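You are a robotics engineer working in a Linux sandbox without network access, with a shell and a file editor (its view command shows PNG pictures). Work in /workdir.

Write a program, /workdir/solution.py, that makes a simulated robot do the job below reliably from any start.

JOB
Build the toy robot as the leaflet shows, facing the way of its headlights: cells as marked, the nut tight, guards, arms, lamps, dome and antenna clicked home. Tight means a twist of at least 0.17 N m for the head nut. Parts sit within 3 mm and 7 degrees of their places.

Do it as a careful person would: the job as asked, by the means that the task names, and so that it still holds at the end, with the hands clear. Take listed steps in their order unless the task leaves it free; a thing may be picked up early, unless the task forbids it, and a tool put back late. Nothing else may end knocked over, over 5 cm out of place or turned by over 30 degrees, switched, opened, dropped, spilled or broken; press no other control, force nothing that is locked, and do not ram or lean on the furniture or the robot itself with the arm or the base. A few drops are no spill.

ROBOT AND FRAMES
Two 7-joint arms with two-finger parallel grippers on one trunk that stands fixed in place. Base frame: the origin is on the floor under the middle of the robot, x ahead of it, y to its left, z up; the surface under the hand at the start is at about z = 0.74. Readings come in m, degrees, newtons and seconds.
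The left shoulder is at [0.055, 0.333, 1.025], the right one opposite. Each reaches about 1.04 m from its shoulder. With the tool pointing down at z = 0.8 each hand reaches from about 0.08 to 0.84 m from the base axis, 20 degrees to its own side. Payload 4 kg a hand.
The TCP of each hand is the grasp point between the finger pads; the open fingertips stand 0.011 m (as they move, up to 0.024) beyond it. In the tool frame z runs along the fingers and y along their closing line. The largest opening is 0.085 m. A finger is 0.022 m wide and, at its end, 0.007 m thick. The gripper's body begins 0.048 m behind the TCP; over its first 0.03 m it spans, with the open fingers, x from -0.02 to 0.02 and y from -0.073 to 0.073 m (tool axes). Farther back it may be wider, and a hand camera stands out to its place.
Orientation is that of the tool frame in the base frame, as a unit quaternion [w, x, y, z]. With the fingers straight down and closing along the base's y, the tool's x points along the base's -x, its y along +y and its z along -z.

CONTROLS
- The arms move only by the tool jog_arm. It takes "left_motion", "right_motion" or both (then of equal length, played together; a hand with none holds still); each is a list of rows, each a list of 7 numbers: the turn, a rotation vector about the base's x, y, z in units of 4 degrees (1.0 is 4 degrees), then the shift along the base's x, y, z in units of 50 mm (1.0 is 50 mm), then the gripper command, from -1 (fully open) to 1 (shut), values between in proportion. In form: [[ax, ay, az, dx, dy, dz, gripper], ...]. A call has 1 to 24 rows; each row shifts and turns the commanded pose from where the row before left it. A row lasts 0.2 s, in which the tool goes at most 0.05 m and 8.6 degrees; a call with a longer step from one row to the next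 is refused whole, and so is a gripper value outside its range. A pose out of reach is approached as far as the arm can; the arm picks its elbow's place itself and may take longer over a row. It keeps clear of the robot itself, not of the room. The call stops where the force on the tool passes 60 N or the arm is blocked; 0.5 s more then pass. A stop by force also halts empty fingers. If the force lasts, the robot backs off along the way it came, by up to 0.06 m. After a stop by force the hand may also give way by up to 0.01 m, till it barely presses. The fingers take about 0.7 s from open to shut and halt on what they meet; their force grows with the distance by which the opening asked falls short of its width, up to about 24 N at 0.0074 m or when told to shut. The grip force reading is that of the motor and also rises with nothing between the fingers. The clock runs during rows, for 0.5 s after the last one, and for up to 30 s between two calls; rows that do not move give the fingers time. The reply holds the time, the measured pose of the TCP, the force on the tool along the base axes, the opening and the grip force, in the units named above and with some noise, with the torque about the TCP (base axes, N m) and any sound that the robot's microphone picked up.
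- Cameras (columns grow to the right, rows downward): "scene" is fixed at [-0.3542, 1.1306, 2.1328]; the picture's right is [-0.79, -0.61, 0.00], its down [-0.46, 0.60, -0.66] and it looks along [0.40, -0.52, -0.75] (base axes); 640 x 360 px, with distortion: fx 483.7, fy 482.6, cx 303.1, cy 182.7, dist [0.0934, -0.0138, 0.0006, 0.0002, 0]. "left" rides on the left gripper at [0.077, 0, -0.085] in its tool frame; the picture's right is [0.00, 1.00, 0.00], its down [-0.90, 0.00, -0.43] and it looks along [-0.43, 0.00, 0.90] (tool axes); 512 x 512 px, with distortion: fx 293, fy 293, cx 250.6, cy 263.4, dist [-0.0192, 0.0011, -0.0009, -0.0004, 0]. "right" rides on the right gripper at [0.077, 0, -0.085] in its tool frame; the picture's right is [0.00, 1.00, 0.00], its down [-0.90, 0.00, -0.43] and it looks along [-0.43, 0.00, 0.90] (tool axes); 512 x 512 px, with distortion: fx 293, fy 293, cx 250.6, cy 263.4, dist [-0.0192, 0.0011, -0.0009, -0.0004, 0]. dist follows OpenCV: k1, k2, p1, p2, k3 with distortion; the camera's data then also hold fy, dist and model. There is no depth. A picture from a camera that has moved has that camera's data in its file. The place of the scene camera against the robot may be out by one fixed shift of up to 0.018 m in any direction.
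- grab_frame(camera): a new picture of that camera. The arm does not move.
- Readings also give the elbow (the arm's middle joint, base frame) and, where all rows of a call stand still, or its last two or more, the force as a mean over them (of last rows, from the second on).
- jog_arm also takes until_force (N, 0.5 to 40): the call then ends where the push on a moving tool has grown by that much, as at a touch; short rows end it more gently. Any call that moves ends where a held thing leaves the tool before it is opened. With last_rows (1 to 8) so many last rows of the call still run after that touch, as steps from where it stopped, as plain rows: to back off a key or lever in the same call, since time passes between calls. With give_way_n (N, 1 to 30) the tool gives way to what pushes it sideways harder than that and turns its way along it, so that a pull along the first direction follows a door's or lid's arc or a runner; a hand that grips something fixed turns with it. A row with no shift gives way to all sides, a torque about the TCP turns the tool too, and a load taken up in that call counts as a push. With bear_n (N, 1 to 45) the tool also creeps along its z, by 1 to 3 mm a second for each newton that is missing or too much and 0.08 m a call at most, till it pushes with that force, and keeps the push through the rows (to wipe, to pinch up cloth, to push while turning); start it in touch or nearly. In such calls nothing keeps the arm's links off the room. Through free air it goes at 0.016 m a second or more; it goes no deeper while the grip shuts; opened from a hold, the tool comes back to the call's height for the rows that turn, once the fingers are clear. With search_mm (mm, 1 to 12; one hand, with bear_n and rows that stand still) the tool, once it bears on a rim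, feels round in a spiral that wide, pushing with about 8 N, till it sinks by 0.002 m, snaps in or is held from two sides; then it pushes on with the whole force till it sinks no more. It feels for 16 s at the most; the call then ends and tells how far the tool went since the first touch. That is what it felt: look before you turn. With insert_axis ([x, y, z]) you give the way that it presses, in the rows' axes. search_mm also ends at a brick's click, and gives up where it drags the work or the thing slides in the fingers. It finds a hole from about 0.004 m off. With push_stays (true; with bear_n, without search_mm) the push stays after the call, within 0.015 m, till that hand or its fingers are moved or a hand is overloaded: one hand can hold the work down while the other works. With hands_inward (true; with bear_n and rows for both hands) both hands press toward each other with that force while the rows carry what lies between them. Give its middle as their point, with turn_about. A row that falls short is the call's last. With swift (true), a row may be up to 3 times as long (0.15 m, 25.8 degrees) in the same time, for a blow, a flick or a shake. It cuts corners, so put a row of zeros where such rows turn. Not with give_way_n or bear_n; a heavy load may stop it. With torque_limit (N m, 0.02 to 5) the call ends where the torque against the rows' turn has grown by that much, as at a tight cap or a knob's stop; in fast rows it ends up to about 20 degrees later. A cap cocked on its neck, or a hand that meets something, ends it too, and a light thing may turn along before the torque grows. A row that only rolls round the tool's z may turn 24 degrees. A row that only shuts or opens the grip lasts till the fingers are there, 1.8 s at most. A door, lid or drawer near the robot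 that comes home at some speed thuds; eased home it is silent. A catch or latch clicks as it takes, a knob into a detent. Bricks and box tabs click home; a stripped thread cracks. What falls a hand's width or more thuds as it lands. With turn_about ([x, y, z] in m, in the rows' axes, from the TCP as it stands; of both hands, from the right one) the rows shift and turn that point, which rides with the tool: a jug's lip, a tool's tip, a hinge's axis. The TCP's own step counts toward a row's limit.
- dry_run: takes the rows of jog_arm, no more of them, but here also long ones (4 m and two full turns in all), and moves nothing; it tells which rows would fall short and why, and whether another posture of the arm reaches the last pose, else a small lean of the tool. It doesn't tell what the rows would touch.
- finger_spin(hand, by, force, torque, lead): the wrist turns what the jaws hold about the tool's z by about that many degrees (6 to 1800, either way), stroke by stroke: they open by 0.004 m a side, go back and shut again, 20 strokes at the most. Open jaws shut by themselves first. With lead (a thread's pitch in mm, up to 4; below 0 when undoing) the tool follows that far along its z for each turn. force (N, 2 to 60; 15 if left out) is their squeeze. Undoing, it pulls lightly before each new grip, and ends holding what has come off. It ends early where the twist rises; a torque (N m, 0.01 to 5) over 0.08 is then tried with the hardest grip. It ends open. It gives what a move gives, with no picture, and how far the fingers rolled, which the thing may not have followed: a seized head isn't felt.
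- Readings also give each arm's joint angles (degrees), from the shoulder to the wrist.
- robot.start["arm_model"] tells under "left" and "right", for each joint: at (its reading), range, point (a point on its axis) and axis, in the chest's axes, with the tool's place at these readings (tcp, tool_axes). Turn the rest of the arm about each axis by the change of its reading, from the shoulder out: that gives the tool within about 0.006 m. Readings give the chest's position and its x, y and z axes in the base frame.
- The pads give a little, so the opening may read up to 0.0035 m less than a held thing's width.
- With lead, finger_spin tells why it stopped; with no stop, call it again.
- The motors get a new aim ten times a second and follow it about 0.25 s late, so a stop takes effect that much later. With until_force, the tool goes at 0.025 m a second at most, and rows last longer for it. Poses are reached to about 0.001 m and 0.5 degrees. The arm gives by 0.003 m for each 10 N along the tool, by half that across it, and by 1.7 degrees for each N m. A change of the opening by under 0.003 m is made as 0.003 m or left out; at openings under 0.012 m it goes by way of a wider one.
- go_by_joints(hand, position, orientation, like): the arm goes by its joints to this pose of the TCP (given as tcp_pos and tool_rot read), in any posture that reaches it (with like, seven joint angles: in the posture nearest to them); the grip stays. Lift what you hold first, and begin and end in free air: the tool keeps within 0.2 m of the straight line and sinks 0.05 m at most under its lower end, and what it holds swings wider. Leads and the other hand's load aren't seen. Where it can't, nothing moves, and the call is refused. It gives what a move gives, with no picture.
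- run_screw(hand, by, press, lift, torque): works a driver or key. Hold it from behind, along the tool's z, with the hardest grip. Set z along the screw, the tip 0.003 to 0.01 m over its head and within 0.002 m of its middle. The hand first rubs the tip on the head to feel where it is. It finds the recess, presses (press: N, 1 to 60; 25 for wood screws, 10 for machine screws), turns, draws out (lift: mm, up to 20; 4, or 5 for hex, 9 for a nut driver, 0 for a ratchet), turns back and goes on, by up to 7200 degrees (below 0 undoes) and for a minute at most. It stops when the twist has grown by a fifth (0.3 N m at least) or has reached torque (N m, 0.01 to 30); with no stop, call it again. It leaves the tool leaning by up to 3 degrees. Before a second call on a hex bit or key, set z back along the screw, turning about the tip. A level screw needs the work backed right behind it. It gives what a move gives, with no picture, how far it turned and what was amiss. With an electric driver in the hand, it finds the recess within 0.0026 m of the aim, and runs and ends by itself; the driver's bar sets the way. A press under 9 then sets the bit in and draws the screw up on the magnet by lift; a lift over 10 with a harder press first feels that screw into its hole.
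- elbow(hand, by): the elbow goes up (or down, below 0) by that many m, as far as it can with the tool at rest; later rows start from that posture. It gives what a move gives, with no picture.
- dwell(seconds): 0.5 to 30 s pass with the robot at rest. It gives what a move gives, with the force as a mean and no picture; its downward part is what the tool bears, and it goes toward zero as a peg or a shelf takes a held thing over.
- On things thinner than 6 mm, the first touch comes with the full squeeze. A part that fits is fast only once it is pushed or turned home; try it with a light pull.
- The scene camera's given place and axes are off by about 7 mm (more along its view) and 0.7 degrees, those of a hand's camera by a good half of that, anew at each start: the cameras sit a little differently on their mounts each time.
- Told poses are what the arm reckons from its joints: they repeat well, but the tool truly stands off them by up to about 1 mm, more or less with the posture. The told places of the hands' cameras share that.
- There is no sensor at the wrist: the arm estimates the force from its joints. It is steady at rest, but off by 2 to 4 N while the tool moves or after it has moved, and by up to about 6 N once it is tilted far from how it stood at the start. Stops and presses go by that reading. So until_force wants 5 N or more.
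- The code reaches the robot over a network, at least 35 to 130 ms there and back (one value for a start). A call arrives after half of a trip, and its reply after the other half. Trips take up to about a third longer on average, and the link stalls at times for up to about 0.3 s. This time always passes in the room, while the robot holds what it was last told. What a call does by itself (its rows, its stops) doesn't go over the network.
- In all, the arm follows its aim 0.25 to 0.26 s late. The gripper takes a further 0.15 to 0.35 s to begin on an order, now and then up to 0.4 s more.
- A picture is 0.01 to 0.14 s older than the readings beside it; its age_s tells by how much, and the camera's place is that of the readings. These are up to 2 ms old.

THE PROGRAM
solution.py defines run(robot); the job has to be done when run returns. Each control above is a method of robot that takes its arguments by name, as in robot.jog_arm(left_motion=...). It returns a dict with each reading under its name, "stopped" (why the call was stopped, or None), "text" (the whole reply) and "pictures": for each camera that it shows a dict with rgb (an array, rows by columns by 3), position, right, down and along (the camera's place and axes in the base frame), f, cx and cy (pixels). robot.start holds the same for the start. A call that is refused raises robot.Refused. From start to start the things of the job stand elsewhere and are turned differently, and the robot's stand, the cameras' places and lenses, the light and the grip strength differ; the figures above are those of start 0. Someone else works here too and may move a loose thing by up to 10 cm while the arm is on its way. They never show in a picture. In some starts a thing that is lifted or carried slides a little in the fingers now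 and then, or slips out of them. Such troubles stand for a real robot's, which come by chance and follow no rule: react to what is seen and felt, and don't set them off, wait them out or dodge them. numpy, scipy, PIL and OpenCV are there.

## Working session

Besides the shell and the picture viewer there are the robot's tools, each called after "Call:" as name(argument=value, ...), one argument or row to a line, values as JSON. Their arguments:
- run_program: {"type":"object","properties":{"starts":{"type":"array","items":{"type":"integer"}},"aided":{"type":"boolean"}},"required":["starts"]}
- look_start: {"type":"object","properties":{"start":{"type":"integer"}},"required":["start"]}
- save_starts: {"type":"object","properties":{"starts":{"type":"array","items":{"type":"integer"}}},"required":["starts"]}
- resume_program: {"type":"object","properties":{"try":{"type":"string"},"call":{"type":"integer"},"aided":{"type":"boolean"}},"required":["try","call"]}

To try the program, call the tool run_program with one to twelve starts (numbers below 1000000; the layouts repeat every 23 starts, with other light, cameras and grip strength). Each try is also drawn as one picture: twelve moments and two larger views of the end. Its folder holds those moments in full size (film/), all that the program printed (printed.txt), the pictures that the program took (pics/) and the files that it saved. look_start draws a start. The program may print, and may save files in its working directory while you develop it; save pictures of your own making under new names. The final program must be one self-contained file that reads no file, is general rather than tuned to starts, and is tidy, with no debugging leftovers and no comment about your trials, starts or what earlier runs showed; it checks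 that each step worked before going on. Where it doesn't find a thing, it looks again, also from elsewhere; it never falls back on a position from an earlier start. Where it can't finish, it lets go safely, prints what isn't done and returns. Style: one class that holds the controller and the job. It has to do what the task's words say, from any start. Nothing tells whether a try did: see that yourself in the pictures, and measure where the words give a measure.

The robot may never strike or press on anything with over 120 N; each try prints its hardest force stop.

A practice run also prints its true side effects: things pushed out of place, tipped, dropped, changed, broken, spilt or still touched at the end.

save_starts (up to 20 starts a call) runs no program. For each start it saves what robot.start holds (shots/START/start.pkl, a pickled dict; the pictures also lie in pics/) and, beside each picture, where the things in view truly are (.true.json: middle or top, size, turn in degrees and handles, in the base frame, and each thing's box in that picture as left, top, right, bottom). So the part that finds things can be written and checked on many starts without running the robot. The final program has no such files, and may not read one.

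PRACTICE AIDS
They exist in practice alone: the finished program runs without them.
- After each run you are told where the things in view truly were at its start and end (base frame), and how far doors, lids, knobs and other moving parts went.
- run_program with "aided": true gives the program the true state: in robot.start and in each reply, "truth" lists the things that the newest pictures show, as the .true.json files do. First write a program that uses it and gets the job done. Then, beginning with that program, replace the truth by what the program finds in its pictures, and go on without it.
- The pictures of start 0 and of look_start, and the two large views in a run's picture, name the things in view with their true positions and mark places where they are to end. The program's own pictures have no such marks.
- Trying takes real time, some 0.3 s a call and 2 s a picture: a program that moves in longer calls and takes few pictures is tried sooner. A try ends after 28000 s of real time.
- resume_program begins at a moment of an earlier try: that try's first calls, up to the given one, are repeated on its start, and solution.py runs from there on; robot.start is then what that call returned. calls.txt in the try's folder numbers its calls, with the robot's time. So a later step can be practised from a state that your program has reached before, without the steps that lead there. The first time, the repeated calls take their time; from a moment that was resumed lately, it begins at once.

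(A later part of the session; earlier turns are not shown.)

```bash
cd /workdir; sed -n 1,330p src/j_job.py
```

```text
# ---------------------------------------------------------------- the controller and the job

SURVEY = [("left", (0.45, 0.52), 100), ("right", (0.45, -0.26), -90), ("right", (0.45, -0.02), -90), ("left", (0.45, 0.27), 90)]
SECOND_SURVEY = [("left", (0.36, 0.38), 180), ("left", (0.62, 0.38), -60), ("right", (0.36, -0.12), 180), ("right", (0.62, -0.14), 60)]
PECKS = np.array([(0, 0, 0), (0, 0, 0), (1, 0, 1), (-1, 0, -1), (0, 1, -1), (0, -1, 1), (1, 1, 0), (-1, -1, 0), (1, -1, 0),
                  (-1, 1, 0)]) * (0.9 * MM, 0.9 * MM, 0.015)
PUSHES = (24, 32, 40)
NUT_PITCH, NUT_TORQUE = 1.0, 0.25
TRIES = 12


@functools.lru_cache(8)
def finger_mesh(tenths):
    return mesh(finger_pieces(tenths * 0.1 * MM), 20)


class ToyBuilder:
    """Finds the parts with the hand cameras and fits them in the leaflet's order, checking each one.

    A setback raises RuntimeError; the step is then taken up again from what is seen."""

    def __init__(self, robot):
        self.robot, self.state, self.setbacks = robot, robot.start, (RuntimeError, ValueError, robot.Refused)
        self.orders = dict.fromkeys(HANDS, -1.0)
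        self.mounts = dict.fromkeys(HANDS, MOUNT)
        self.biases = {hand: np.zeros(3) for hand in HANDS}
        self.misreadings = {hand: [] for hand in HANDS}
        self.whites = dict.fromkeys(HANDS, np.full(3, 128.0))
        self.mat, self.fixtures = shift(0.48, 0.06, MAT_TOP), []
        self.parts = [Record(kind=kind, T=None, last=None, plain=False, shunned=[], views=[], fast=False)
                      for kind in KINDS.values() for _ in range(kind.count)]
        self.toy, self.held, self.clicked = {"base": self.parts[0]}, None, False

    # ------------------------------------------------------------ moving

    def call(self, control, **arguments):
        """Works a control; tells whether it ran to its end."""
        self.state = getattr(self.robot, control)(**arguments)
        self.clicked |= any(sound in self.state["text"].partition("heard:")[2] for sound in ("snap", "click"))
        if self.held and self.width(self.held.hand) < 0.5 * self.held.width:
            part, self.held = self.held, None
            part.T, part.last = None, (self.tool(part.hand) @ inverse(part.hold))[:3, 3]
            raise RuntimeError("the %s slipped out of the fingers" % part.kind.name)
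        stopped = self.state["stopped"]
        if stopped and self.held and control != "dwell":
            self.call("dwell", seconds=0.5)
        return not stopped

    def reading(self, hand):
        w, *xyz = self.state[hand + "_tool_rot"]
        return pose(self.state[hand + "_tcp_pos"], Rotation.from_quat([*xyz, w]).as_matrix())

    def tool(self, hand):
        return shift(self.biases[hand] + np.mean(self.misreadings[hand], axis=0)) @ self.reading(hand)

    def joints(self, hand):
        return np.array(self.state[hand + "_joint angles"], float)

    def width(self, hand):
        return self.state[hand + "_grip_width"]

    def play(self, hand, steps, **options):
        """Plays steps (a shift and a rotation vector each) as rows; tells whether nothing stopped the hand."""
        rows = []
        for step in np.reshape(steps, (-1, 6)):
            count = 1 + int(max(np.linalg.norm(step[:3]) / 0.049, np.degrees(np.linalg.norm(step[3:])) / 8.5))
            rows += [[*np.degrees(step[3:]) / 4 / count, *step[:3] / 0.05 / count, self.orders[hand]]] * count
        return all(self.call("jog_arm", **{hand + "_motion": rows[k:k + 24]}, **options) for k in range(0, len(rows), 24))

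    def jog(self, hand, poses):
        return self.play(hand, list(map(offset, poses, [self.tool(hand), *poses])))

    def glide(self, hand, goal, stride=0.01):
        return self.jog(hand, between(self.tool(hand), goal, stride))

    def creep(self, hand, goal, stride=0.005, force=8):
        """A straight, slow move that ends at a touch."""
        count = 1 + int(max(np.divide(apart(goal, self.tool(hand)), (stride, 4))))
        return self.play(hand, [offset(goal, self.tool(hand)) / count] * count, until_force=force)

    def settle(self, hand, goal):
        """Takes out what the arm is still off its goal."""
        for _ in range(3):
            if np.any(np.greater(apart(goal, self.tool(hand)), (0.3 * MM, 0.3))):
                self.glide(hand, goal, 0.005)

    def push(self, hand, force, wobble=0.0):
        """Bears down on what is under the hand, circling a little if that brings no click."""
        self.play(hand, np.zeros((10, 6)), bear_n=force, insert_axis=[0, 0, -1])
        if wobble and not self.clicked:
            ring = np.r_[np.zeros((1, 2)), circle(wobble, 8), np.zeros((1, 2))]
            self.play(hand, np.c_[np.diff(ring, axis=0), np.zeros((9, 4))], bear_n=force, insert_axis=[0, 0, -1])

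    def order(self, hand, opening):
        self.orders[hand] = float(np.clip(1 - 2 * opening / 0.085, -1, 1))

    def grip(self, hand, opening):
        self.order(hand, opening)
        self.play(hand, np.zeros(6))

    def back_off(self, hand, distance):
        """Draws the open fingers off what is between them, as far as the arm reaches well."""
        ways = [backed_off(self.tool(hand), share * distance) for share in (1, 0.8, 0.6, 0.4)]
        self.glide(hand, ways[np.argmax(np.r_[postures(hand, ways[:-1])[:, 3] > 14, True])], 0.008)

    def raise_elbow(self, hand):
        if abs(swivel(hand, self.joints(hand))) > 12:
            self.call("elbow", hand=hand, by=0.3)

    def travel(self, hand, goal, opening=None):
        """Goes to a pose in free air, round what stands between; tells whether it got there."""
        self.raise_elbow(hand)
        widths = self.width(hand), self.width(hand) if opening is None else opening
        loads = [hand_points(widths[0]), hand_points(*widths), hand_points(widths[1])]
        if self.held and self.held.hand == hand:
            loads = [np.r_[points, moved(inverse(self.held.hold), self.held.kind.shape.cloud[::7])] for points in loads]
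        legs = route(self.room(self.held, parked=False), hand, self.joints(hand), self.tool(hand), goal, loads)
        for k, leg in enumerate(legs or ()):
            if k == 1 and opening is not None:
                self.order(hand, opening)
            if k > 1:
                self.raise_elbow(hand)
            if apart(leg[-1], self.tool(hand))[0] > 0.5 * MM or len(leg) > 1 or k == 1:
                if not self.jog(hand, leg) or apart(leg[-1], self.tool(hand))[0] > 0.02:
                    return False
        return bool(legs) and np.all(np.less(apart(goal, self.tool(hand)), (8 * MM, 5)))

    def park(self, hand):
        for _ in range(2):
            if apart(self.tool(hand), PARKS[hand])[0] > 0.01:
                self.travel(hand, PARKS[hand], 0.085)

    def reach(self, hand, goal, opening=None):
        """Parks the other hand and takes this one to a pose."""
        self.park(OTHER[hand])
        if not self.travel(hand, goal, opening):
            raise RuntimeError("the %s hand found no way" % hand)

    # ------------------------------------------------------------ seeing

    def bodies(self, *but):
        return self.fixtures + [(p.kind.shape, p.T) for p in self.parts if p.T is not None and not any(p is other for other in but)]

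    def loose(self, kind):
        return [p for p in self.parts if p.kind is kind and not any(p is other for other in self.toy.values())]

    def room(self, *but, parked=True):
        joints = {hand: postures(hand, PARKS[hand]) if parked else self.joints(hand) for hand in HANDS}
        floor = MAT_TOP + (0.27 if self.toy["base"].T is None else 0.06)
        return room_round(self.mat, [(STANDS, self.mat)] + self.bodies(*but), joints, floor)

    def view_of(self, hand, picture):
        matrix = np.array([[picture["f"], 0, picture["cx"]], [0, picture["fy"], picture["cy"]], [0, 0, 1]])
        warp = cv2.initUndistortRectifyMap(matrix, np.array(picture["dist"]), None, matrix, picture["rgb"].shape[1::-1], cv2.CV_32FC1)
        axes = Rotation.from_matrix(np.transpose([picture[k] for k in ("right", "down", "along")])).as_matrix()
        told = pose(picture["position"], axes) @ inverse(MOUNT)
        self.misreadings[hand].append(told[:3, 3] - self.reading(hand)[:3, 3])
        tool = shift(self.biases[hand]) @ told
        view = Record(image=cv2.remap(picture["rgb"], *warp, cv2.INTER_CUBIC, borderMode=cv2.BORDER_REPLICATE),
                      focal=matrix.diagonal()[:2], centre=matrix[:2, 2], hand=hand, told=told, tool=tool,
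                      camera=tool @ self.mounts[hand], fingers=finger_mesh(round(self.width(hand) / MM * 10)),
                      white=self.whites[hand], slack=0.4 * MM)
        view.tones = colour_index(view, view.image).astype(np.int32)
        return view

    def look(self, hand):
        self.call("dwell", seconds=0.5)
        return self.view_of(hand, self.robot.grab_frame(camera=hand)["pictures"][hand])

    def look_at(self, point, distance, directions, hands=HANDS):
        """A list with a view of the point, along one of the directions if possible; empty if no hand gets there."""
        room = self.room()
        options = [(cost + 0.5 * (apart(self.tool(OTHER[hand]), PARKS[OTHER[hand]])[0] > 0.01), hand, tool)
                   for hand in hands for tool, cost in zip(*viewpoints(room, hand, point, distance, directions))]
        for cost, hand, tool in sorted(options, key=lambda option: option[0])[:4]:
            if np.isfinite(cost):
                self.park(OTHER[hand])
                if self.travel(hand, tool, 0.085):
                    return [self.look(hand)]
        return []

    def look_round(self, places):
        """Views of the bench from above."""
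        views = []
        for hand, (x, y), yaw in places:
            if abs(y - self.tool(OTHER[hand])[1, 3]) < 0.35:
                self.park(OTHER[hand])
            if self.travel(hand, pose((x, y, 1.06), downward(yaw)), None if self.held else 0.085):
                views.append(self.look(hand))
        return views

    def whiten(self, views):
        for hand in HANDS:
            self.whites[hand] = whiteness([view for view in views if view.hand == hand])
        for view in views:
            view.white = self.whites[view.hand]
            view.tones = colour_index(view, view.image).astype(np.int32)

    def survey(self):
        """Calibrates the cameras and finds the mat, the leaflet and all the parts."""
        views = [self.view_of(hand, self.state["pictures"][hand]) for hand in HANDS] + self.look_round(SURVEY)
        self.whiten(views)
        self.mounts, self.biases = calibrate(views, [], (28, 20, 12, 6, 3))
        self.mat = find_mat(views).T
        self.fixtures = [(LEAFLET, find_leaflet(views, self.mat).T), (STANDS, self.mat)]
        base = self.toy["base"]
        if not self.find(base, views, SIDES[:1]) and not self.find(base, views + self.look_round(SECOND_SURVEY), SIDES[:1]):
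            raise RuntimeError("the base was not found")
        for hand, yaw, descent in (("left", 60, 72), ("left", 5, 55), ("right", -5, 55), ("right", -60, 72)):
            views += self.look_at(moved(base.T, (0, 0, 0.05)), 0.34, slope(yaw, descent), [hand])
        self.whiten(views)
        mark = Record(shape=base.kind.shape, T=levelled(base.T), prior=certainty((0.02, 0.02, 1e-4), (0.02, 0.02, 5)))
        self.mounts, self.biases = calibrate(views, [mark], (8, 6, 4, 3, 2, 1.5))
        base.T, base.views = mark.T, views
        self.mat = fit(MAT, self.mat, certainty((0.01, 0.01, 1e-4), (0.02, 0.02, 2)), views, self.bodies(), (3, 2)).T
        self.fixtures[1] = (STANDS, self.mat)
        missing = [part for part in self.parts[1:] if not self.find(part, views, part.kind.lies)]
        if missing:
            views = views + self.look_round(SECOND_SURVEY)
        for part in missing:
            self.find(part, views, SIDES)
        base.plain = twin_proof(base.kind, base.T, views, self.bodies(base)) > 2
        self.study(base)

    def find(self, part, views, sides):
        """Searches views for a part; tells whether they show it."""
        kind, others = part.kind, self.bodies(part)
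        found = Record(match=0)
        if kind.name in HOMES:
            mark_free(views, others, self.mat)
            found = judged(kind, self.mat @ HOMES[kind.name], certainty((0.002, 0.002, 0.0005), (3, 3, 2)), views, others)
            found.merit, found.plain = 1, True
        if found.match < 0.45:
            found = search(kind, views, others, self.mat, sides)
        part.T, part.plain, part.views = found.T if found.merit > 0.5 else None, found.plain, views
        return part.T is not None

    def recover(self, part):
        """Looks for a lost part: round the place where it was last, all over the bench, then behind the toy."""
        near = lambda point, yaws: sum((self.look_at(np.r_[point[:2], MAT_TOP], 0.33, slope(yaw, 66)) for yaw in yaws), [])
        views, foot = [], self.toy["base"].T[:3, 3]
        for more in (lambda: [] if part.last is None else near(part.last, (-70, 70)), lambda: self.look_round(SURVEY),
                     lambda: self.look_round(SECOND_SURVEY), lambda: near(foot + (0.09, 0, 0), (-110, 110))):
            views = views + more()
            if views and self.find(part, views, SIDES):
                return
        raise RuntimeError("the %s was not found" % part.kind.name)

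    def inspect(self, part, view):
        """Refines a loose part's pose with a close view."""
        kind, others = part.kind, self.bodies(part)
        middle = moved(part.T, kind.shape.middle)
        distance = lambda old: np.linalg.norm(old.camera[:3, 3] - middle)
        views = [view] + sorted(part.views, key=distance)[:5]
        for old in views[1:]:
            old.slack = 1.5 * MM
        mark_free(views, others, self.mat)
        if kind.name in HOMES and part.T[2, 2] > 0.98:
            found = judged(kind, part.T, certainty((0.002, 0.002, 0.0007), (3, 3, 2)), views, others, (7, 4, 2.5, 1.5))
            found.plain = True
        else:
            sides = kind.lies if any(side_of(part.T) is side for side in kind.lies) else SIDES
            found = identify(kind, middle, views, others, self.mat, sides, [part.T])
        if fit(kind.shape, found.T, found.information, [view], others, (2,)).match < 0.4:
            part.T, part.last = None, middle
            raise RuntimeError("the %s is not where it was" % kind.name)
        part.T, part.plain, part.views = nearest_alike(kind, found.T, part.T), found.plain, views

    def study(self, part):
        """Looks at a loose part from more sides until it is plain which way it lies."""
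        shape = part.kind.shape
        axis = part.T[:3, 0 if abs(part.T[2, 2]) > 0.7 else 2]
        for turns in (0, 90, 45) if part.kind.name in TWINS else (90, 0):
            if not part.plain:
                sights = [slope(bearing(axis) + turns + back, 50) for back in (0, 180)]
                for view in self.look_at(moved(part.T, shape.middle), 0.2 + shape.radius, sights):
                    self.inspect(part, view)

    def track(self, view, parent):
        """Brings the toy's pose, and that of one of its parts, into line with a view."""
        base, parts = self.toy["base"], list(self.toy.values())
        before, others, view.slack = base.T, self.bodies(*parts), 0.05 * MM
        whole = joined([(p.kind.shape, inverse(before) @ p.T) for p in parts])
        found = fit(whole, levelled(before), certainty((0.002, 0.002, 0.0007), (0.15, 0.15, 0.5)), [view], others, (6, 3, 2, 1.5))
        if found.match < 0.45:
            loose = certainty((0.006, 0.006, 0.0007), (0.15, 0.15, 4))
            found = clearly_best(found, [fit(whole, levelled(before), loose, [view], others, (10, 6, 3, 2, 1.5),
                                             nudged(before, np.r_[xy, 0, 0, 0, yaw])) for xy in circle(4 * MM, 4) for yaw in (-0.04, 0.04)], 0.15)
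        lost = found.match < 0.25 and found.seen > 40
        if lost:
            self.glide(view.hand, shift(max(1.12 - view.tool[2, 3], 0) * UP) @ self.tool(view.hand))
            found = search(Record(**{**vars(base.kind), "shape": whole}), self.look_round(SURVEY), others, self.mat, SIDES[:1])
        if not lost or found.merit > 0.5:
            for part in parts:
                part.T = found.T @ inverse(before) @ part.T
        if lost:
            raise RuntimeError("the toy is not where it was")
        if parent is not base:
            found = fit(parent.kind.shape, parent.T, certainty(0.0005, (0.4, 0.4, 1.5)), [view], self.bodies(parent), (3, 2, 1.5))
            if found.match > 0.3:
                parent.T = found.T

    def regard_held(self, view, doubt=False):
        """Measures how the part sits in the fingers; in doubt, it may have slid or swung far."""
        part, others, view.slack = self.held, self.bodies(self.held), 0.05 * MM
        guess = view.tool @ inverse(part.hold)
        prior = lambda slid, swung: certainty((slid, 0.00025, slid), (1, swung, 1), view.tool, view.tool[:3, 3] - guess[:3, 3])
        found = fit(part.kind.shape, guess, prior(0.0012, 3), [view], others, (8, 4, 2.5, 1.5))
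        if doubt or found.match < 0.62:
            slides = [turn(1, a) for a in (-20, -10, -5, 5, 10, 20)] + [shift(x * MM, 0, z * MM) for x, z in ((4, 0), (-4, 0), (0, 4), (0, 9))]
            found = clearly_best(found, [fit(part.kind.shape, guess, prior(0.004, 10), [view], others, (8, 4, 2.5, 1.5),
                                             view.tool @ slide @ inverse(part.hold)) for slide in slides], 0.06)
        part.T = found.T if found.match > 0.25 else guess
        part.hold = inverse(part.T) @ view.tool
        if found.match <= 0.25 and found.seen > 30:
            raise RuntimeError("the %s is not seen in the fingers" % part.kind.name)

    def check(self, step, part, views):
        """Measures a part that was let go on the toy, with more looks if need be; tells whether it sits in its seat."""
        parent, there, seated = self.toy[step.parent], False, False
        for yaw in (None, 50, -50):
            if yaw is not None:
                middle = moved(parent.T @ step.seat, step.kind.shape.middle)
                inward = (self.toy["base"].T[:3, 3] - middle)[:2]
                views = views + self.look_at(middle, 0.23, slope(yaw + bearing(inward) * (np.linalg.norm(inward) > 0.01), 45))
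            if views:
                self.track(views[-1], parent)
                seat = nearest_alike(step.kind, parent.T @ step.seat, part.T)
```

```bash
cd /workdir; sed -n 331,660p src/j_job.py; cat dev/dbg.py
```

```text
                found = on_seat(step.kind.shape, seat, step.depth, views, self.bodies(part))
                there = found.match > 0.35 and found.share > 0.6
                seated = there and np.all(np.less(apart(found.T, seat), (2.5 * MM, 5)))
                if there and found.evidence > 40 and (seated or step.click and not part.fast and found.match > 0.6):
                    break
        if not there:
            del self.toy[step.label]
            part.T, part.last = None, (parent.T @ step.seat)[:3, 3]
            raise RuntimeError("the %s is not on the toy" % step.label)
        part.T = fit(step.kind.shape, seat, certainty(0.0006, (0.5, 0.5, 2)), views, self.bodies(part), (3, 2, 1.5)).T if seated else found.T
        return seated

    def review(self):
        """Looks the toy over; gives the steps whose parts don't show on it."""
        views, doubtful = [], []
        for yaw in (70, -70):
            for view in self.look_at(moved(self.toy["base"].T, (0, 0, 0.16)), 0.27, slope(yaw, 50)):
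                self.track(view, self.toy["base"])
                views.append(view)
        for step in STEPS:
            part = self.toy[step.label]
            pro, contra = contrast(views, part.kind.shape, part.T, [], self.bodies(part))
            if contra > max(pro, 40):
                doubtful.append(step)
        return doubtful

    # ------------------------------------------------------------ handling

    def grasp(self, part, move):
        """Goes down on a part and shuts the fingers on it."""
        hand, tool = move.hand, part.T @ move.hold
        self.glide(hand, backed_off(tool, 0.045))
        self.creep(hand, tool)
        if apart(self.tool(hand), tool)[0] < 2.5 * MM:
            self.settle(hand, tool)
            self.grip(hand, 0)
            if -4 * MM < self.width(hand) - move.width < 3 * MM:
                part.hold, part.hand, part.width, part.fast = move.hold, hand, self.width(hand), False
                self.held, self.clicked = part, False
                return
            self.grip(hand, move.opening)
        self.back_off(hand, 0.055)
        part.views = []
        raise RuntimeError("the fingers missed the %s" % part.kind.name)

    def take(self, part, move):
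        """Picks a loose part up as planned."""
        hand, tool = move.hand, move.start @ move.hold
        part.T = move.start
        part.shunned.append((hand, tool))
        self.reach(hand, backed_off(tool, 0.055), move.opening)
        was_plain = part.plain
        self.inspect(part, self.look(hand))
        if np.any(np.greater(apart(part.T, move.start), (5 * MM, 7))) or was_plain > part.plain:
            part.shunned.pop()
            raise RuntimeError("the %s lies otherwise than planned" % part.kind.name)
        self.grasp(part, move)
        part.home = part.T
        self.glide(hand, shift(0.025 * UP) @ self.tool(hand), 0.006)

    def let_go(self):
        part, self.held = self.held, None
        part.T = self.tool(part.hand) @ inverse(part.hold)
        self.grip(part.hand, openings(part.width + 0.3 * MM)[1])
        self.back_off(part.hand, 0.045)

    def set_down(self, goal):
        """Leaves the held part on the mat."""
        part, hand, shape = self.held, self.held.hand, self.held.kind.shape
        self.reach(hand, shift(0.03 * UP) @ goal @ part.hold)
        with contextlib.suppress(RuntimeError):
            self.regard_held(self.look(hand))
        self.settle(hand, shift(0.02 * UP) @ goal @ part.hold)
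        self.creep(hand, goal @ part.hold)
        self.let_go()
        upright = aligning(goal[:3, :3] @ side_of(goal)[2, :3], UP) @ goal
        part.T, part.views = standing(shape, upright, np.r_[moved(goal, shape.middle)[:2], MAT_TOP]), []
        self.inspect(part, self.look(hand))

    def put_aside(self):
        """Frees the hand: its part goes back into its stand, or onto a free place of the mat."""
        part, room = self.held, self.room(self.held)
        if part.kind.name in HOMES:
            return self.set_down(part.home)
        for goals, fines in landings(part.kind, SIDES, free_spot(room), lambda rest: 0.0):
            costs = station_costs(room, goals @ part.hold, part.width, openings(part.width)[1], 0.03)[HANDS.index(part.hand)] + fines
            if np.isfinite(costs.min()):
                return self.set_down(goals[np.argmin(costs)])
        return self.set_down(part.home)

    def best_fitting(self, step, part, room, T):
        return best_move(part, room, T, *seats(step, self.toy[step.parent].T), step.depth + HOVER, exact=True)

    def fetch(self, step):
        """Takes a part for a step, by way of the mat if it can't go on the toy as it lies; gives the move."""
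        for _ in range(4):
            plans = []
            for part in self.loose(step.kind):
                if part.T is None:
                    self.recover(part)
                self.study(part)
                plans.append((self.best_fitting(step, part, self.room(part), part.T), part))
            move, part = min(plans, key=lambda plan: plan[0].cost)
            detour, room = Record(cost=np.inf), self.room(part)
            if move.cost > 6.5:
                detour = best_stopover(part, room, free_spot(self.room()), move.cost, lambda T: self.best_fitting(step, part, room, T).cost)
            if np.isfinite(detour.cost):
                self.take(part, detour)
                part.shunned = []
                self.set_down(detour.goal)
            elif np.isfinite(move.cost):
                self.take(part, move)
                return move
            else:
                break
        raise RuntimeError("no hand can fit the %s as it lies" % step.label)

    def over(self, step, height, peck=(0, 0, 0)):
        """The tool pose that has the held part at a height over its seat, a peck (x, y, yaw) aside."""
        parent = self.toy[step.parent].T
        return nudged(parent @ self.held.seat, np.r_[parent[:3, :3] @ (*peck[:2], height), 0, 0, peck[2]]) @ self.held.hold

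    def height(self, step):
        """How high the held part is over its seat."""
        return ((self.tool(self.held.hand) - self.over(step, 0)) @ inverse(self.held.hold))[2, 3]

    def aim_at(self, step, move):
        """Notes in which of its alike poses, and from how high, the held part is to go into its seat."""
        part, parent = self.held, self.toy[step.parent].T
        part.seat, part.planned = nearest_alike(step.kind, step.seat, inverse(parent) @ move.goal), move.hold
        part.drop = step.drops[np.argmin(np.abs(step.drops - (move.goal - parent @ step.seat)[2, 3]))]

    def align(self, step, doubt=False):
        """Measures the held part and the toy in one picture, and makes sure that the hand still has room at the seat."""
        part, view = self.held, self.look(self.held.hand)
        self.regard_held(view, doubt)
        self.track(view, self.toy[step.parent])
        tool = self.over(step, part.drop + 2 * MM)
        if np.any(np.greater(apart(part.hold, part.planned), (3 * MM, 4))):
            if np.isinf(crowding(self.room(part), [(hand_points(part.width), (np.inf,))], tool[None])[0]):
                raise RuntimeError("the %s has shifted too far in the fingers" % part.kind.name)

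    def lower(self, step, peck):
        """Lowers the held part till it is in its seat or meets something. An arm swings in the fingers instead of
        pushing back, so its entry is seen, not felt."""
        hand, drop = self.held.hand, self.held.drop
        floor, probe = drop or -1.5 * MM, (3.5 if step.gate else 6) * MM
        entered = max(min(self.height(step) - 2 * MM, step.depth) - probe, floor)
        for stage, (target, stride, force) in enumerate(((entered, 0.002, 6), (drop + 4 * MM, 0.005, 12), (floor, 0.002, 8))):
            if target < self.height(step) - 0.3 * MM:
                self.creep(hand, self.over(step, target, peck), stride, force)
            if step.gate and stage == 0:
                self.align(step, doubt=True)
            if self.height(step) > target + 1.8 * MM:
                return

    def insert(self, step):
        """Lowers the held part into its seat, feeling round for the way if it meets a rim."""
        hand, height = self.held.hand, step.depth
        self.align(step)
        if step.gate:
            self.glide(hand, self.over(step, height + 5 * MM, (0, step.gate, 0)))
        for peck in PECKS:
            self.settle(hand, self.over(step, height + 3 * MM))
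            self.align(step)
            self.settle(hand, self.over(step, height + 2 * MM, peck))
            self.lower(step, peck)
            if self.height(step) < self.held.drop + step.proud:
                return
            height = self.height(step) if self.height(step) < step.depth - 8 * MM else step.depth
        raise RuntimeError("the %s did not go in" % step.label)

    def withdraw(self, step):
        """Draws the held part off its seat."""
        rise = step.depth + 5 * MM - self.height(step)
        if rise > 0:
            self.glide(self.held.hand, shift(rise * UP) @ self.tool(self.held.hand), 0.006)
            aside = self.toy[step.parent].T[:3, 1] * step.gate
            self.glide(self.held.hand, shift(aside + 5 * MM * UP) @ self.tool(self.held.hand))

    def tighten(self):
        """Starts the held nut on its thread and spins it till it is tight."""
        part, hand = self.held, self.held.hand
        strokes = int(np.clip((160 - SIDE[hand] * self.joints(hand)[6]) / 8, 1, 24))
        self.play(hand, [(0, 0, 0, 0, 0, -np.radians(8))] * strokes, bear_n=5, insert_axis=[0, 0, -1], torque_limit=0.15)
        self.held = None
        for _ in range(6):
            self.call("finger_spin", hand=hand, by=720, lead=NUT_PITCH, torque=NUT_TORQUE, force=20)
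            part.fast = "torque asked" in str(self.state["stopped"])
            if part.fast or self.width(hand) < 0.8 * part.width:
                break
        self.held = part

    def press(self, step, part):
        """Presses on a part with the shut fingers till it clicks; gives a list with a view of it."""
        parent, seen = self.toy[step.parent], part.T
        part.T = nearest_alike(step.kind, parent.T @ step.seat, seen)
        plan, part.T = best_press(self.room(), part.T @ shift(step.click * UP)), seen
        if np.isinf(plan.cost):
            return []
        hand, on_parent, self.clicked = plan.hand, inverse(parent.T) @ plan.tool, False
        self.reach(hand, shift(0.04 * UP) @ plan.tool, 0.0)
        self.track(self.look(hand), parent)
        tool = parent.T @ on_parent
        self.settle(hand, shift(0.02 * UP) @ tool)
        self.creep(hand, shift(-2 * MM * UP) @ tool, 0.003)
        for force in PUSHES:
            if not self.clicked and self.tool(hand)[2, 3] > tool[2, 3] - 4 * MM:
                self.push(hand, force, 0.7 * MM)
        part.fast = self.clicked
        self.glide(hand, shift(0.04 * UP) @ tool)
        return [self.look(hand)]

    def retake(self, step, part):
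        """Takes a part that sits askew off the toy again; gives the move that puts it back."""
        move = self.best_fitting(step, part, self.room(part), part.T)
        if np.isinf(move.cost):
            raise RuntimeError("no hand can take the %s again" % step.label)
        part.T = move.start
        self.reach(move.hand, backed_off(move.start @ move.hold, 0.055), move.opening)
        self.grasp(part, move)
        del self.toy[step.label]
        if step.label == "nut":
            self.held = None
            self.call("finger_spin", hand=move.hand, by=-1800, lead=-NUT_PITCH, force=25)
            self.grip(move.hand, 0)
            self.held = part
        self.aim_at(step, move)
        self.withdraw(step)
        return move

    def place(self, step, move):
        """Fits the held part and lets go of it; gives a list with a view of it."""
        part, hand = self.held, self.held.hand
        self.aim_at(step, move)
        part.shunned = [*part.shunned, (hand, move.goal @ move.hold)]
        self.reach(hand, self.over(step, step.depth + HOVER + abs(step.gate), (0, 2 * step.gate, 0)))
        try:
            self.insert(step)
            for k, force in enumerate(PUSHES[:2] if step.click and not step.gate else ()):
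                if not self.clicked:
                    self.push(hand, force, 0.7 * MM * k)
        except RuntimeError:
            if self.held:
                self.withdraw(step)
            else:
                self.toy[step.label], part.T, part.fast = part, self.toy[step.parent].T @ part.seat, self.clicked
            raise
        part.fast = self.clicked
        if step.label == "nut":
            self.tighten()
        self.toy[step.label] = part
        self.let_go()
        return [self.look(hand)]

    def mount(self, step):
        """One go at a step, from whatever the last one left; tells whether its part is now seen to be home."""
        if self.held:
            self.put_aside()
        views = [] if step.label in self.toy else self.place(step, self.fetch(step))
        part = self.toy[step.label]
        seated = self.check(step, part, views)
        for _ in range(2):
            if step.click and not part.fast:
                seated = self.check(step, part, self.press(step, part))
        if part.fast if step.click else seated and (part.fast or step.label != "nut"):
            return True
        self.place(step, self.retake(step, part))
        return False

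    def persist(self, step):
        """Works at a step till it is done; tells whether it is."""
        for _ in range(TRIES):
            try:
                if self.mount(step):
                    return True
            except self.setbacks as setback:
                print("%s: %s" % (step.label, setback))
        return False

    def clear_away(self):
        """Sets down what is held and takes both hands away from the toy."""
        for _ in range(2):
            if self.held:
                with contextlib.suppress(*self.setbacks):
                    self.put_aside()
        if self.held:
            with contextlib.suppress(*self.setbacks):
                self.creep(self.held.hand, shift(-0.35 * UP) @ self.tool(self.held.hand))
                self.let_go()
        for hand in HANDS * 2:
            self.park(hand)

    def build(self):
        """Does the job; gives the labels of the steps that are not done."""
        remaining = list(STEPS)
        try:
            self.survey()
            for again in (True, False):
                while remaining and self.persist(remaining[0]):
                    del remaining[0]
                if remaining:
                    break
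                remaining = self.review() if again else []
        except self.setbacks as setback:
            print(setback)
        self.clear_away()
        return [step.label for step in remaining]


def run(robot):
    remaining = ToyBuilder(robot).build()
    print("Not done: " + ", ".join(remaining) if remaining else "The toy robot is built.")

import pickle, time, sys, traceback, os, glob
np.set_printoptions(precision=2, suppress=True, linewidth=200)
cv2.setNumThreads(1)
LOG = open('log.txt', 'w', buffering=1)
def say(*a): print(*a, file=LOG)
B = None
LAST = {}
def _spy(name):
    plain = globals()[name]
    def logged(*a, **k):
        f = plain(*a, **k); LAST.setdefault(name, []).append(f); del LAST[name][:-30]
        return f
    globals()[name] = logged
for _n in ('fit', 'identify', 'on_seat', 'best_press', 'search', 'contrast'): _spy(_n)
def d6(A, Bb, frame=None):
    d = offset(A, Bb); R = np.eye(3) if frame is None else frame[:3, :3]
    return '[%.1f %.1f %.1f | %.1f %.1f %.1f]' % (*(d[:3] @ R * 1000), *np.degrees(d[3:] @ R))
class Spy:
    def __init__(self, robot): self.real, self.start, self.Refused, self.n, self.hand = robot, robot.start, robot.Refused, 0, 'left'
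    def __getattr__(me, name):
        def f(**k):
            try: r = getattr(me.real, name)(**k)
            except me.Refused as e: say('      REFUSED', name, e); raise
            me.n += 1; t = r['text']
            if name == 'grab_frame': return r
            extra = [l for l in t.split('\n') if not any(l.startswith(k) for k in ('time', 'left_', 'right_', 'chest', 'truth', 'left joints', 'right joints', 'stopped in'))]
            if name != 'dwell': me.hand = k.get('hand') or ('left' if 'left_motion' in k else 'right')
            h = me.hand
            if r['stopped'] or name not in ('jog_arm', 'dwell', 'elbow') or 'bear_n' in k or 'heard' in t or 'leant' in t:
                st = (r['stopped'] or '').replace('the force on the tool changed by as much as was asked; the commanded pose now lies on the row\'s line, as far along as the tool got', 'touch').replace('stopped in ', '')
                say('      #%d t=%.0f %s %s %s F=%s z=%.1f w=%.1f | %s' % (me.n, r['time'], name, {q: v for q, v in k.items() if 'motion' not in q and q != 'insert_axis'}, st, np.array(r[h + '_contact_force']), r[h + '_tcp_pos'][2] * 1000, r[h + '_grip_width'] * 1000, ' '.join(extra)[:400]))
            return r
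        return f
class Pick(pickle.Pickler):
    def persistent_id(self, o):
        if isinstance(o, Record):
            for n, k in KINDS.items():
                if o is k: return 'K' + n
            if o is LEAFLET: return 'L'
            if o is STANDS: return 'S'
            if hasattr(o, 'image'): return 'V'
class Unpick(pickle.Unpickler):
    def persistent_load(self, i): return KINDS[i[1:]] if i[0] == 'K' else {'L': LEAFLET, 'S': STANDS, 'V': None}[i]
class Dbg(ToyBuilder):
    cur = 'survey'; nv = 0; resumed = None
    def look(self, hand):
        v = super().look(hand); self.nv += 1; v.n = self.nv; v.width = self.width(hand)
        cv2.imwrite('v%03d.png' % v.n, v.image[:, :, ::-1]); self.keep(v, 'look', self.held)
        return v
    def keep(self, v, tag, focus):
        if not hasattr(v, 'n'): return
        parts = [(p.kind.name, p.T, p is focus) for p in self.parts if p.T is not None]
        for f in glob.glob('v%03d_look.pkl' % v.n): os.remove(f)
        pickle.dump(dict(tag=self.cur + ' ' + tag, camera=v.camera, tool=v.tool, told=v.told, focal=v.focal, centre=v.centre, white=v.white, hand=v.hand, width=v.width, parts=parts, toy={k: p.T for k, p in self.toy.items()}, fixtures=[T for _, T in self.fixtures], truth=self.state.get('truth')), open('v%03d_%s.pkl' % (v.n, tag), 'wb'))
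    def recover(self, part):
        say('    RECOVER', part.kind.name, part.last); super().recover(part); say('    recovered', part.T[:3, 3], 'merit %.2f' % LAST['search'][-1].merit if LAST.get('search') else '')
    def travel(self, hand, goal, opening=None):
        r = super().travel(hand, goal, opening)
        if not r: say('    TRAVEL FAILED', hand, goal[:3, 3], d6(goal, self.tool(hand)), self.joints(hand), postures(hand, goal))
        return r
    def survey(self):
        if self.resumed: return
        super().survey(); say('survey t=%.0f cpu=%.0f' % (self.state['time'], time.process_time()), 'base', self.toy['base'].T[:2, 3], round(heading(self.toy['base'].T)), 'missing', [p.kind.name for p in self.parts if p.T is None], 'unsure', [p.kind.name for p in self.parts if not p.plain])
    def persist(self, step):
        if self.resumed:
            if step.label != self.resumed: return True
            self.resumed = None
        return super().persist(step)
    def mount(self, step):
        self.cur = step.label; say('== %s  #%d t=%.0f cpu=%.0f' % (step.label, self.robot.n, self.state['time'], time.process_time()))
        with open('state_%04d.pkl' % self.robot.n, 'wb') as f: Pick(f).dump({k: v for k, v in vars(self).items() if k not in ('robot', 'setbacks', 'state')} | dict(clock=self.state['time'], tcp=self.state['left_tcp_pos'], joints0={h: self.joints(h) for h in HANDS}, ncalls=self.robot.n))
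        try: r = super().mount(step)
        except Exception as e:
            say('  !! SETBACK', repr(e), [f.name for f in traceback.extract_tb(e.__traceback__)][2:]); raise
        if not r: say('  !! AGAIN')
        return r
    def take(self, part, move):
        a, b = move.start @ move.hold, move.goal @ move.hold
        say('  take %s %s cost %.1f lean %.0f/%.0f open %.0f at %s up %.0f->%.0f tip %s' % (part.kind.name, move.hand, move.cost, angle(a[:3, 2], -UP), angle(b[:3, 2], -UP), move.opening * 1000, part.T[:3, 3], angle(move.start[:3, 2], UP), angle(move.goal[:3, 2], UP), (moved(move.hold, finger_tip(move.width) * UP) * 1000).round()))
        super().take(part, move); say('  taken w=%.1f/%.1f' % (self.width(move.hand) * 1000, move.width * 1000))
    def set_down(self, goal):
        say('  SET DOWN', self.held.kind.name, goal[:3, 3]); super().set_down(goal)
    def study(self, part):
        if not part.plain: say('    study', part.kind.name)
        super().study(part)
    def inspect(self, part, view):
        T = part.T; LAST.pop('identify', 0)
        try: super().inspect(part, view)
        finally:
            i = LAST.get('identify')
            say('    v%d inspect' % view.n, part.T is not None and d6(part.T, T), 'm=%.2f' % LAST['fit'][-1].match, 'lead %.2f merit %.2f' % (min(i[-1].lead, 9), i[-1].merit) if i else ''); self.keep(view, 'inspect', part)
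    def regard_held(self, view, doubt=False):
        part = self.held; h = part.hold; LAST['fit'] = []
        try: super().regard_held(view, doubt)
        finally:
            f = min(LAST['fit'], key=lambda f: apart(f.T, part.T)[0])
            say('    v%d held %s m=%.2f n=%d' % (view.n, d6(inverse(part.hold), inverse(h)), f.match, f.seen)); self.keep(view, 'held', part)
    def track(self, view, parent):
        T = self.toy['base'].T; P = inverse(T) @ parent.T; LAST['fit'] = []; super().track(view, parent); T2 = self.toy['base'].T; F = LAST['fit']
        say('    v%d toy %s m=%.2f' % (view.n, d6(T2, T, T), F[0].match), ('parent %s m=%.2f' % (d6(inverse(T2) @ parent.T, P), F[-1].match)) if parent is not self.toy['base'] else '')
        if self.held: self.keep(view, 'held', self.held)
    def lower(self, step, peck):
        super().lower(step, peck); say('  lowered to %.1f' % (self.height(step) * 1000), 'peck', peck * 1000, 'F', np.array(self.state[self.held.hand + '_contact_force']))
    def press(self, step, part):
        say('  PRESS'); r = super().press(step, part); p = LAST['best_press'][-1]; say('  pressed', part.fast, p.hand, 'cost %.1f lean %.0f' % (p.cost, angle(p.tool[:3, 2], -UP))); return r
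    def retake(self, step, part):
        say('  RETAKE'); return super().retake(step, part)
    def check(self, step, part, views):
        LAST['on_seat'] = []; r = None; n0 = self.nv
        keep = self.keep; track = self.track; seen = []
        def tr(view, parent): seen.append(view); track(view, parent)
        self.track = tr
        try: r = super().check(step, part, views); return r
        finally:
            del self.track
            for v, f in zip(seen, LAST['on_seat']):
                seat = nearest_alike(part.kind, self.toy[step.parent].T @ step.seat, f.T)
                say('  v%d CHECK %s %s fast=%s %s m=%.2f share %.2f ev %.0f' % (v.n, step.label, r, part.fast, d6(f.T, seat, self.toy['base'].T), f.match, f.share, f.evidence)); self.keep(v, 'check', part)
    def review(self):
        self.cur = 'review'; say('== review  #%d t=%.0f' % (self.robot.n, self.state['time'])); r = super().review()
        say('  REVIEW', [s.label for s in r], ' '.join('%s %.0f/%.0f' % (s.label, *c) for s, c in zip(STEPS, LAST['contrast'][-len(STEPS):]))); return r

def run(robot):
    global B
    B = Dbg(Spy(robot))
    if robot.start['time'] > 1:
        best = None
        for f in sorted(glob.glob('/workdir/runs/*/state_*.pkl')):
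            try: d = Unpick(open(f, 'rb')).load()
            except Exception: continue
            miss = sum(np.abs(d['joints0'][h] - B.joints(h)).sum() for h in HANDS) + abs(d['clock'] - robot.start['time']) / 50
            if best is None or miss < best[0]: best = miss, f, d
        say('resumed from', best[:2]); vars(B).update(best[2]); B.resumed = B.cur; B.robot.n = B.ncalls
        for p in B.parts: p.views = []
    try: left = B.build(); print('LEFT', left)
    except Exception as e: say(traceback.format_exc()); print('EXC', B.cur, repr(e))
    print('t=%.0f cpu=%.0f' % (B.state['time'], time.process_time())); say('== end t=%.0f' % B.state['time'])
```

```bash
cd /workdir; grep "^==\|^survey" runs/011_start80/log.txt; head -c 2500 runs/011_start80/calls.txt; echo; wc -l runs/011_start80/calls.txt; cat dev/vw.py dev/lg.py
```

```text
survey t=63 cpu=23 base [0.53 0.13] 4 missing [] unsure ['arm', 'nut', 'red lamp']
== left guard  #38 t=63 cpu=23
== left guard  #49 t=93 cpu=25
== right guard  #95 t=158 cpu=28
== right guard  #95 t=158 cpu=28
== right cell  #130 t=206 cpu=30
== left cell  #165 t=257 cpu=33
== cover  #197 t=300 cpu=35
== cover  #204 t=315 cpu=38
== waist ring  #250 t=386 cpu=41
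== torso  #286 t=446 cpu=44
== backpack  #316 t=493 cpu=47
== panel  #347 t=542 cpu=51
== neck ring  #384 t=596 cpu=55
== head  #422 t=652 cpu=57
== head  #429 t=666 cpu=60
== head  #438 t=681 cpu=62
== nut  #487 t=760 cpu=68
== nut  #529 t=824 cpu=72
== nut  #534 t=831 cpu=72
== nut  #552 t=859 cpu=75
== left arm  #603 t=1111 cpu=79
== left arm  #612 t=1127 cpu=84
== right arm  #664 t=1194 cpu=88
== right arm  #720 t=1267 cpu=93
== left claw  #788 t=1367 cpu=97
== right claw  #824 t=1415 cpu=100
== right claw  #837 t=1439 cpu=102
== right claw  #854 t=1471 cpu=104
== green lamp  #903 t=1541 cpu=107
== green lamp  #931 t=1592 cpu=110
== green lamp  #959 t=1644 cpu=114
== green lamp  #1015 t=1721 cpu=121
== green lamp  #1036 t=1752 cpu=123
== green lamp  #1079 t=1805 cpu=127
== green lamp  #1095 t=1831 cpu=127
== red lamp  #1136 t=1891 cpu=130
== red lamp  #1148 t=1911 cpu=132
== red lamp  #1188 t=1964 cpu=135
== red lamp  #1238 t=2027 cpu=138
== red lamp  #1278 t=2082 cpu=140
== dome  #1330 t=2160 cpu=143
== antenna  #1366 t=2214 cpu=145
== antenna  #1383 t=2243 cpu=147
== review  #1441 t=2319
== end t=2347
1 1.4 s elbow
2 7.0 s jog_arm
3 10.0 s jog_arm
4 10.7 s jog_arm
5 11.8 s dwell
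6 11.8 s grab_frame
7 13.7 s jog_arm
8 17.0 s jog_arm
9 17.8 s jog_arm
10 18.8 s dwell
11 18.9 s grab_frame
12 21.4 s jog_arm
13 22.2 s jog_arm
14 23.2 s dwell
15 23.3 s grab_frame
16 26.9 s jog_arm
17 27.7 s jog_arm
18 30.4 s jog_arm
19 31.5 s dwell
20 31.5 s grab_frame
21 37.9 s jog_arm
22 38.9 s dwell
23 39.0 s grab_frame
24 42.1 s jog_arm
25 42.9 s jog_arm
26 43.9 s dwell
27 44.0 s grab_frame
28 49.7 s jog_arm
29 51.2 s jog_arm
30 52.0 s jog_arm
31 57.5 s jog_arm
32 58.5 s jog_arm
33 59.2 s jog_arm
34 60.3 s dwell
35 60.3 s grab_frame
36 62.4 s jog_arm
37 63.4 s dwell
38 63.5 s grab_frame
39 81.8 s jog_arm
40 82.5 s jog_arm
41 83.6 s dwell
42 83.6 s grab_frame
43 84.8 s jog_arm
44 87.2 s jog_arm
45 88.0 s jog_arm
46 88.7 s jog_arm
47 89.5 s jog_arm
48 90.8 s jog_arm
49 92.8 s jog_arm
50 94.7 s jog_arm
51 96.5 s jog_arm
52 97.2 s jog_arm
53 98.3 s dwell
54 98.3 s grab_frame
55 104.0 s jog_arm
56 105.8 s jog_arm
57 107.2 s elbow
58 108.3 s dwell
59 108.3 s grab_frame
60 112.9 s jog_arm
61 116.3 s jog_arm
62 119.0 s jog_arm
63 119.9 s elbow
64 120.6 s jog_arm
65 121.7 s dwell
66 121.7 s grab_frame
67 122.8 s jog_arm
68 125.2 s jog_arm
69 125.9 s jog_arm
70 126.7 s jog_arm
71 127.4 s jog_arm
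72 128.6 s jog_arm
73 130.5 s jog_arm
74 131.4 s elbow
75 133.5 s jog_arm
76 136.4 s jog_arm
77 138.5 s jog_arm
78 140.3 s jog_arm
79 141.3 s dwell
80 141.4 s grab_frame
81 143.1 s jog_arm
82 143.9 s jog_arm
83 144.6 s jog_arm
84 145.7 s dwell
85 145.7 s grab_frame
86 146.6 s jog_arm
87 147.4 s jog_arm
88 148.2 s jog_arm
89 149.5 s jog_arm
90 150.5 s jog_arm
91 153.0 s jog_arm
92 155.0 s jog_arm
93 157.2 s jog_arm
94 158.2 s dwell
95 158.3 s grab_frame
96 160.7 s jog_arm
97 164.2 s jog_arm
98 165.0 s jog_arm
99 168.3 s jog_arm
100 169.7 s jog_arm
101 170.8 s dwell
102 170.8 s grab_frame
103 171.9 s jog_arm
104 174.2 s jog_arm
105 175.0 s jog_arm
106 175.8 s jog_arm
107 176.6 s jog_arm
108 177.8 s jog_arm
109 179.7 s jog_arm
110 181.7 s jog_arm
111 185.7 s jog_arm
112 186.5 s elbow
113 188.3 s jog_arm
114 189.3 s dwell
115 189.4 s grab_frame
116 191.0 s jog_arm
117 191.8 s jog_arm
118 192.5 s jog_arm
119 193.6 s dwell
120 193.6 s grab_frame
121 194.5 s jog_arm
122 195.3 s jog_arm
123 196.0 s jog_arm
124 197.6 s jog_arm
125 198.8 s jog_arm
126 201.3 s jog_arm
127 202.9 s jog_arm
128 205.0 s jog_arm
129 206.1 s dwell
130 206.1 s grab_frame
131 208.4 s elbow
132 210.2 s jog_arm
133 215.6 s jog_a
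1454 runs/011_start80/calls.txt
from V import *
import glob,sys
def rdir(run): return glob.glob(f'/workdir/runs/*{run}')[-1] if not str(run).isdigit() else sorted(glob.glob(f'/workdir/runs/*_start{run}'))[-1]
def loadv(run,n,tag='*'):
    run=rdir(run)
    f=sorted(glob.glob(f'{run}/v{n:03d}_{tag}.pkl'))[0]; d=pickle.load(open(f,'rb'))
    v=Record(image=cv2.imread(f'{run}/v{n:03d}.png')[:,:,::-1].copy(),camera=d['camera'],tool=d['tool'],focal=d['focal'],centre=d['centre'],white=d['white'],hand=d['hand'],fingers=fing(round(d['width'],4)),slack=5e-5,width=d['width'],n=n)
    v.tones=colour_index(v,v.image).astype(np.int32); v.tag=d['tag']; v.parts=d['parts']; v.mat=d['fixtures'][-1] if d['fixtures'] else None; v.fix=[(LEAFLET,d['fixtures'][0]),(STANDS,v.mat)] if d['fixtures'] else []
    v.focus=[(n,T) for n,T,f in d['parts'] if f]; v.others=[(SHAPES[n],T) for n,T,f in d['parts'] if not f]; v.toy=d.get('toy')
    return v
def show(run,n,half=None,size=400,at=None,plain=False,c=None,gam=0.7):
    v=loadv(run,n); name,T=v.focus[0] if v.focus else ('nut',shift(c if c is not None else moved(v.tool,(0,0,.06)))); sh=SHAPES[name]
    if not v.focus: plain=True; half=half or .05
    c=moved(T,sh.centre if at is None else np.array(at)*MM) if c is None else np.array(c)
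    near=[(s,U) for s,U in v.others if np.linalg.norm(moved(U,s.centre)-c)<s.radius+(half or sh.radius)]
    im=draw(v,[(sh,T if not plain else shift(0,0,5)@T)]+([] if plain else near),c,half or sh.radius*1.4,size,gam=gam)
    return label(im,f'{run} v{n} {v.tag}')
def sheet(ims,name='a',cols=3):
    ims=ims+[ims[0]*0]*(-len(ims)%cols)
    cv2.imwrite(f'/workdir/view/{name}.png',np.vstack([np.hstack(ims[i:i+cols]) for i in range(0,len(ims),cols)]))
if __name__=='__main__':
    # vw.py run:n,n,n[p] ...   p = plain
    ims=[]; size=400; cols=4
    for a in sys.argv[1:]:
        if a.startswith('size='): size=int(a[5:]); cols=1600//size; continue
        run,ns=a.split(':')
        for n in ns.split(','): ims.append(show(run,int(n.rstrip('p')),plain=n.endswith('p'),size=size))
    sheet(ims,'a',min(cols,len(ims)))
import sys,re,glob
def nums(s): return [float(x) for x in re.findall(r'-?\d+\.\d',s)]
run=sys.argv[1]; only=[a for a in sys.argv[2:] if a!='-v']; full='-v' in sys.argv
for d in sorted(glob.glob(f'/workdir/runs/{run}*/log.txt')):
    print('#####',d.split('/')[-2]); t=open(d).read(); last=None; prevbad=False
    for blk in re.split(r'(?m)^(?===)',t):
        L=blk.split('\n'); head=L[0]
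        if only and not any(o in head for o in only): continue
        out=[]; bad=False
        for l in L[1:]:
            m=re.search(r'\[([^\]]*\|[^\]]*)\] m=(\S+)',l); big=False
            if m:
                v=nums(m.group(1)); big=max(map(abs,v[:3]))>1.8 or max(map(abs,v[3:]))>2.5 or float(m.group(2))<0.4
            if re.search(r'FAIL|!!|RECOVER|Error|thud|crack|leant|RETAKE|REFUSED|60 N|blocked|REVIEW \[.[a-z]',l): bad=True
            if not full and re.match(r'\s+v\d+ (held|toy|inspect)',l) and not big and 'False' not in l: continue
            if l.startswith('  taken') or not l: continue
            l=re.sub(r' +',' ',l).replace("jog_arm ",'').replace("'",'').replace('SETBACK RuntimeError','').replace('until_force','uf').replace('peck [0. 0. 0.]','')
            l=re.sub(r'\[ ','[',l); l=re.sub(r'\) \[(.*), (\S+, \S+)\]$',r') \2',l)
            if big and 'CHECK' in l: bad=True
            out.append(l[:190])
        if blk.count('lowered')>2: bad=True
        if (bad or only or head.startswith('survey')) and out!=last: print(head); print('\n'.join(out))
        last=out
```

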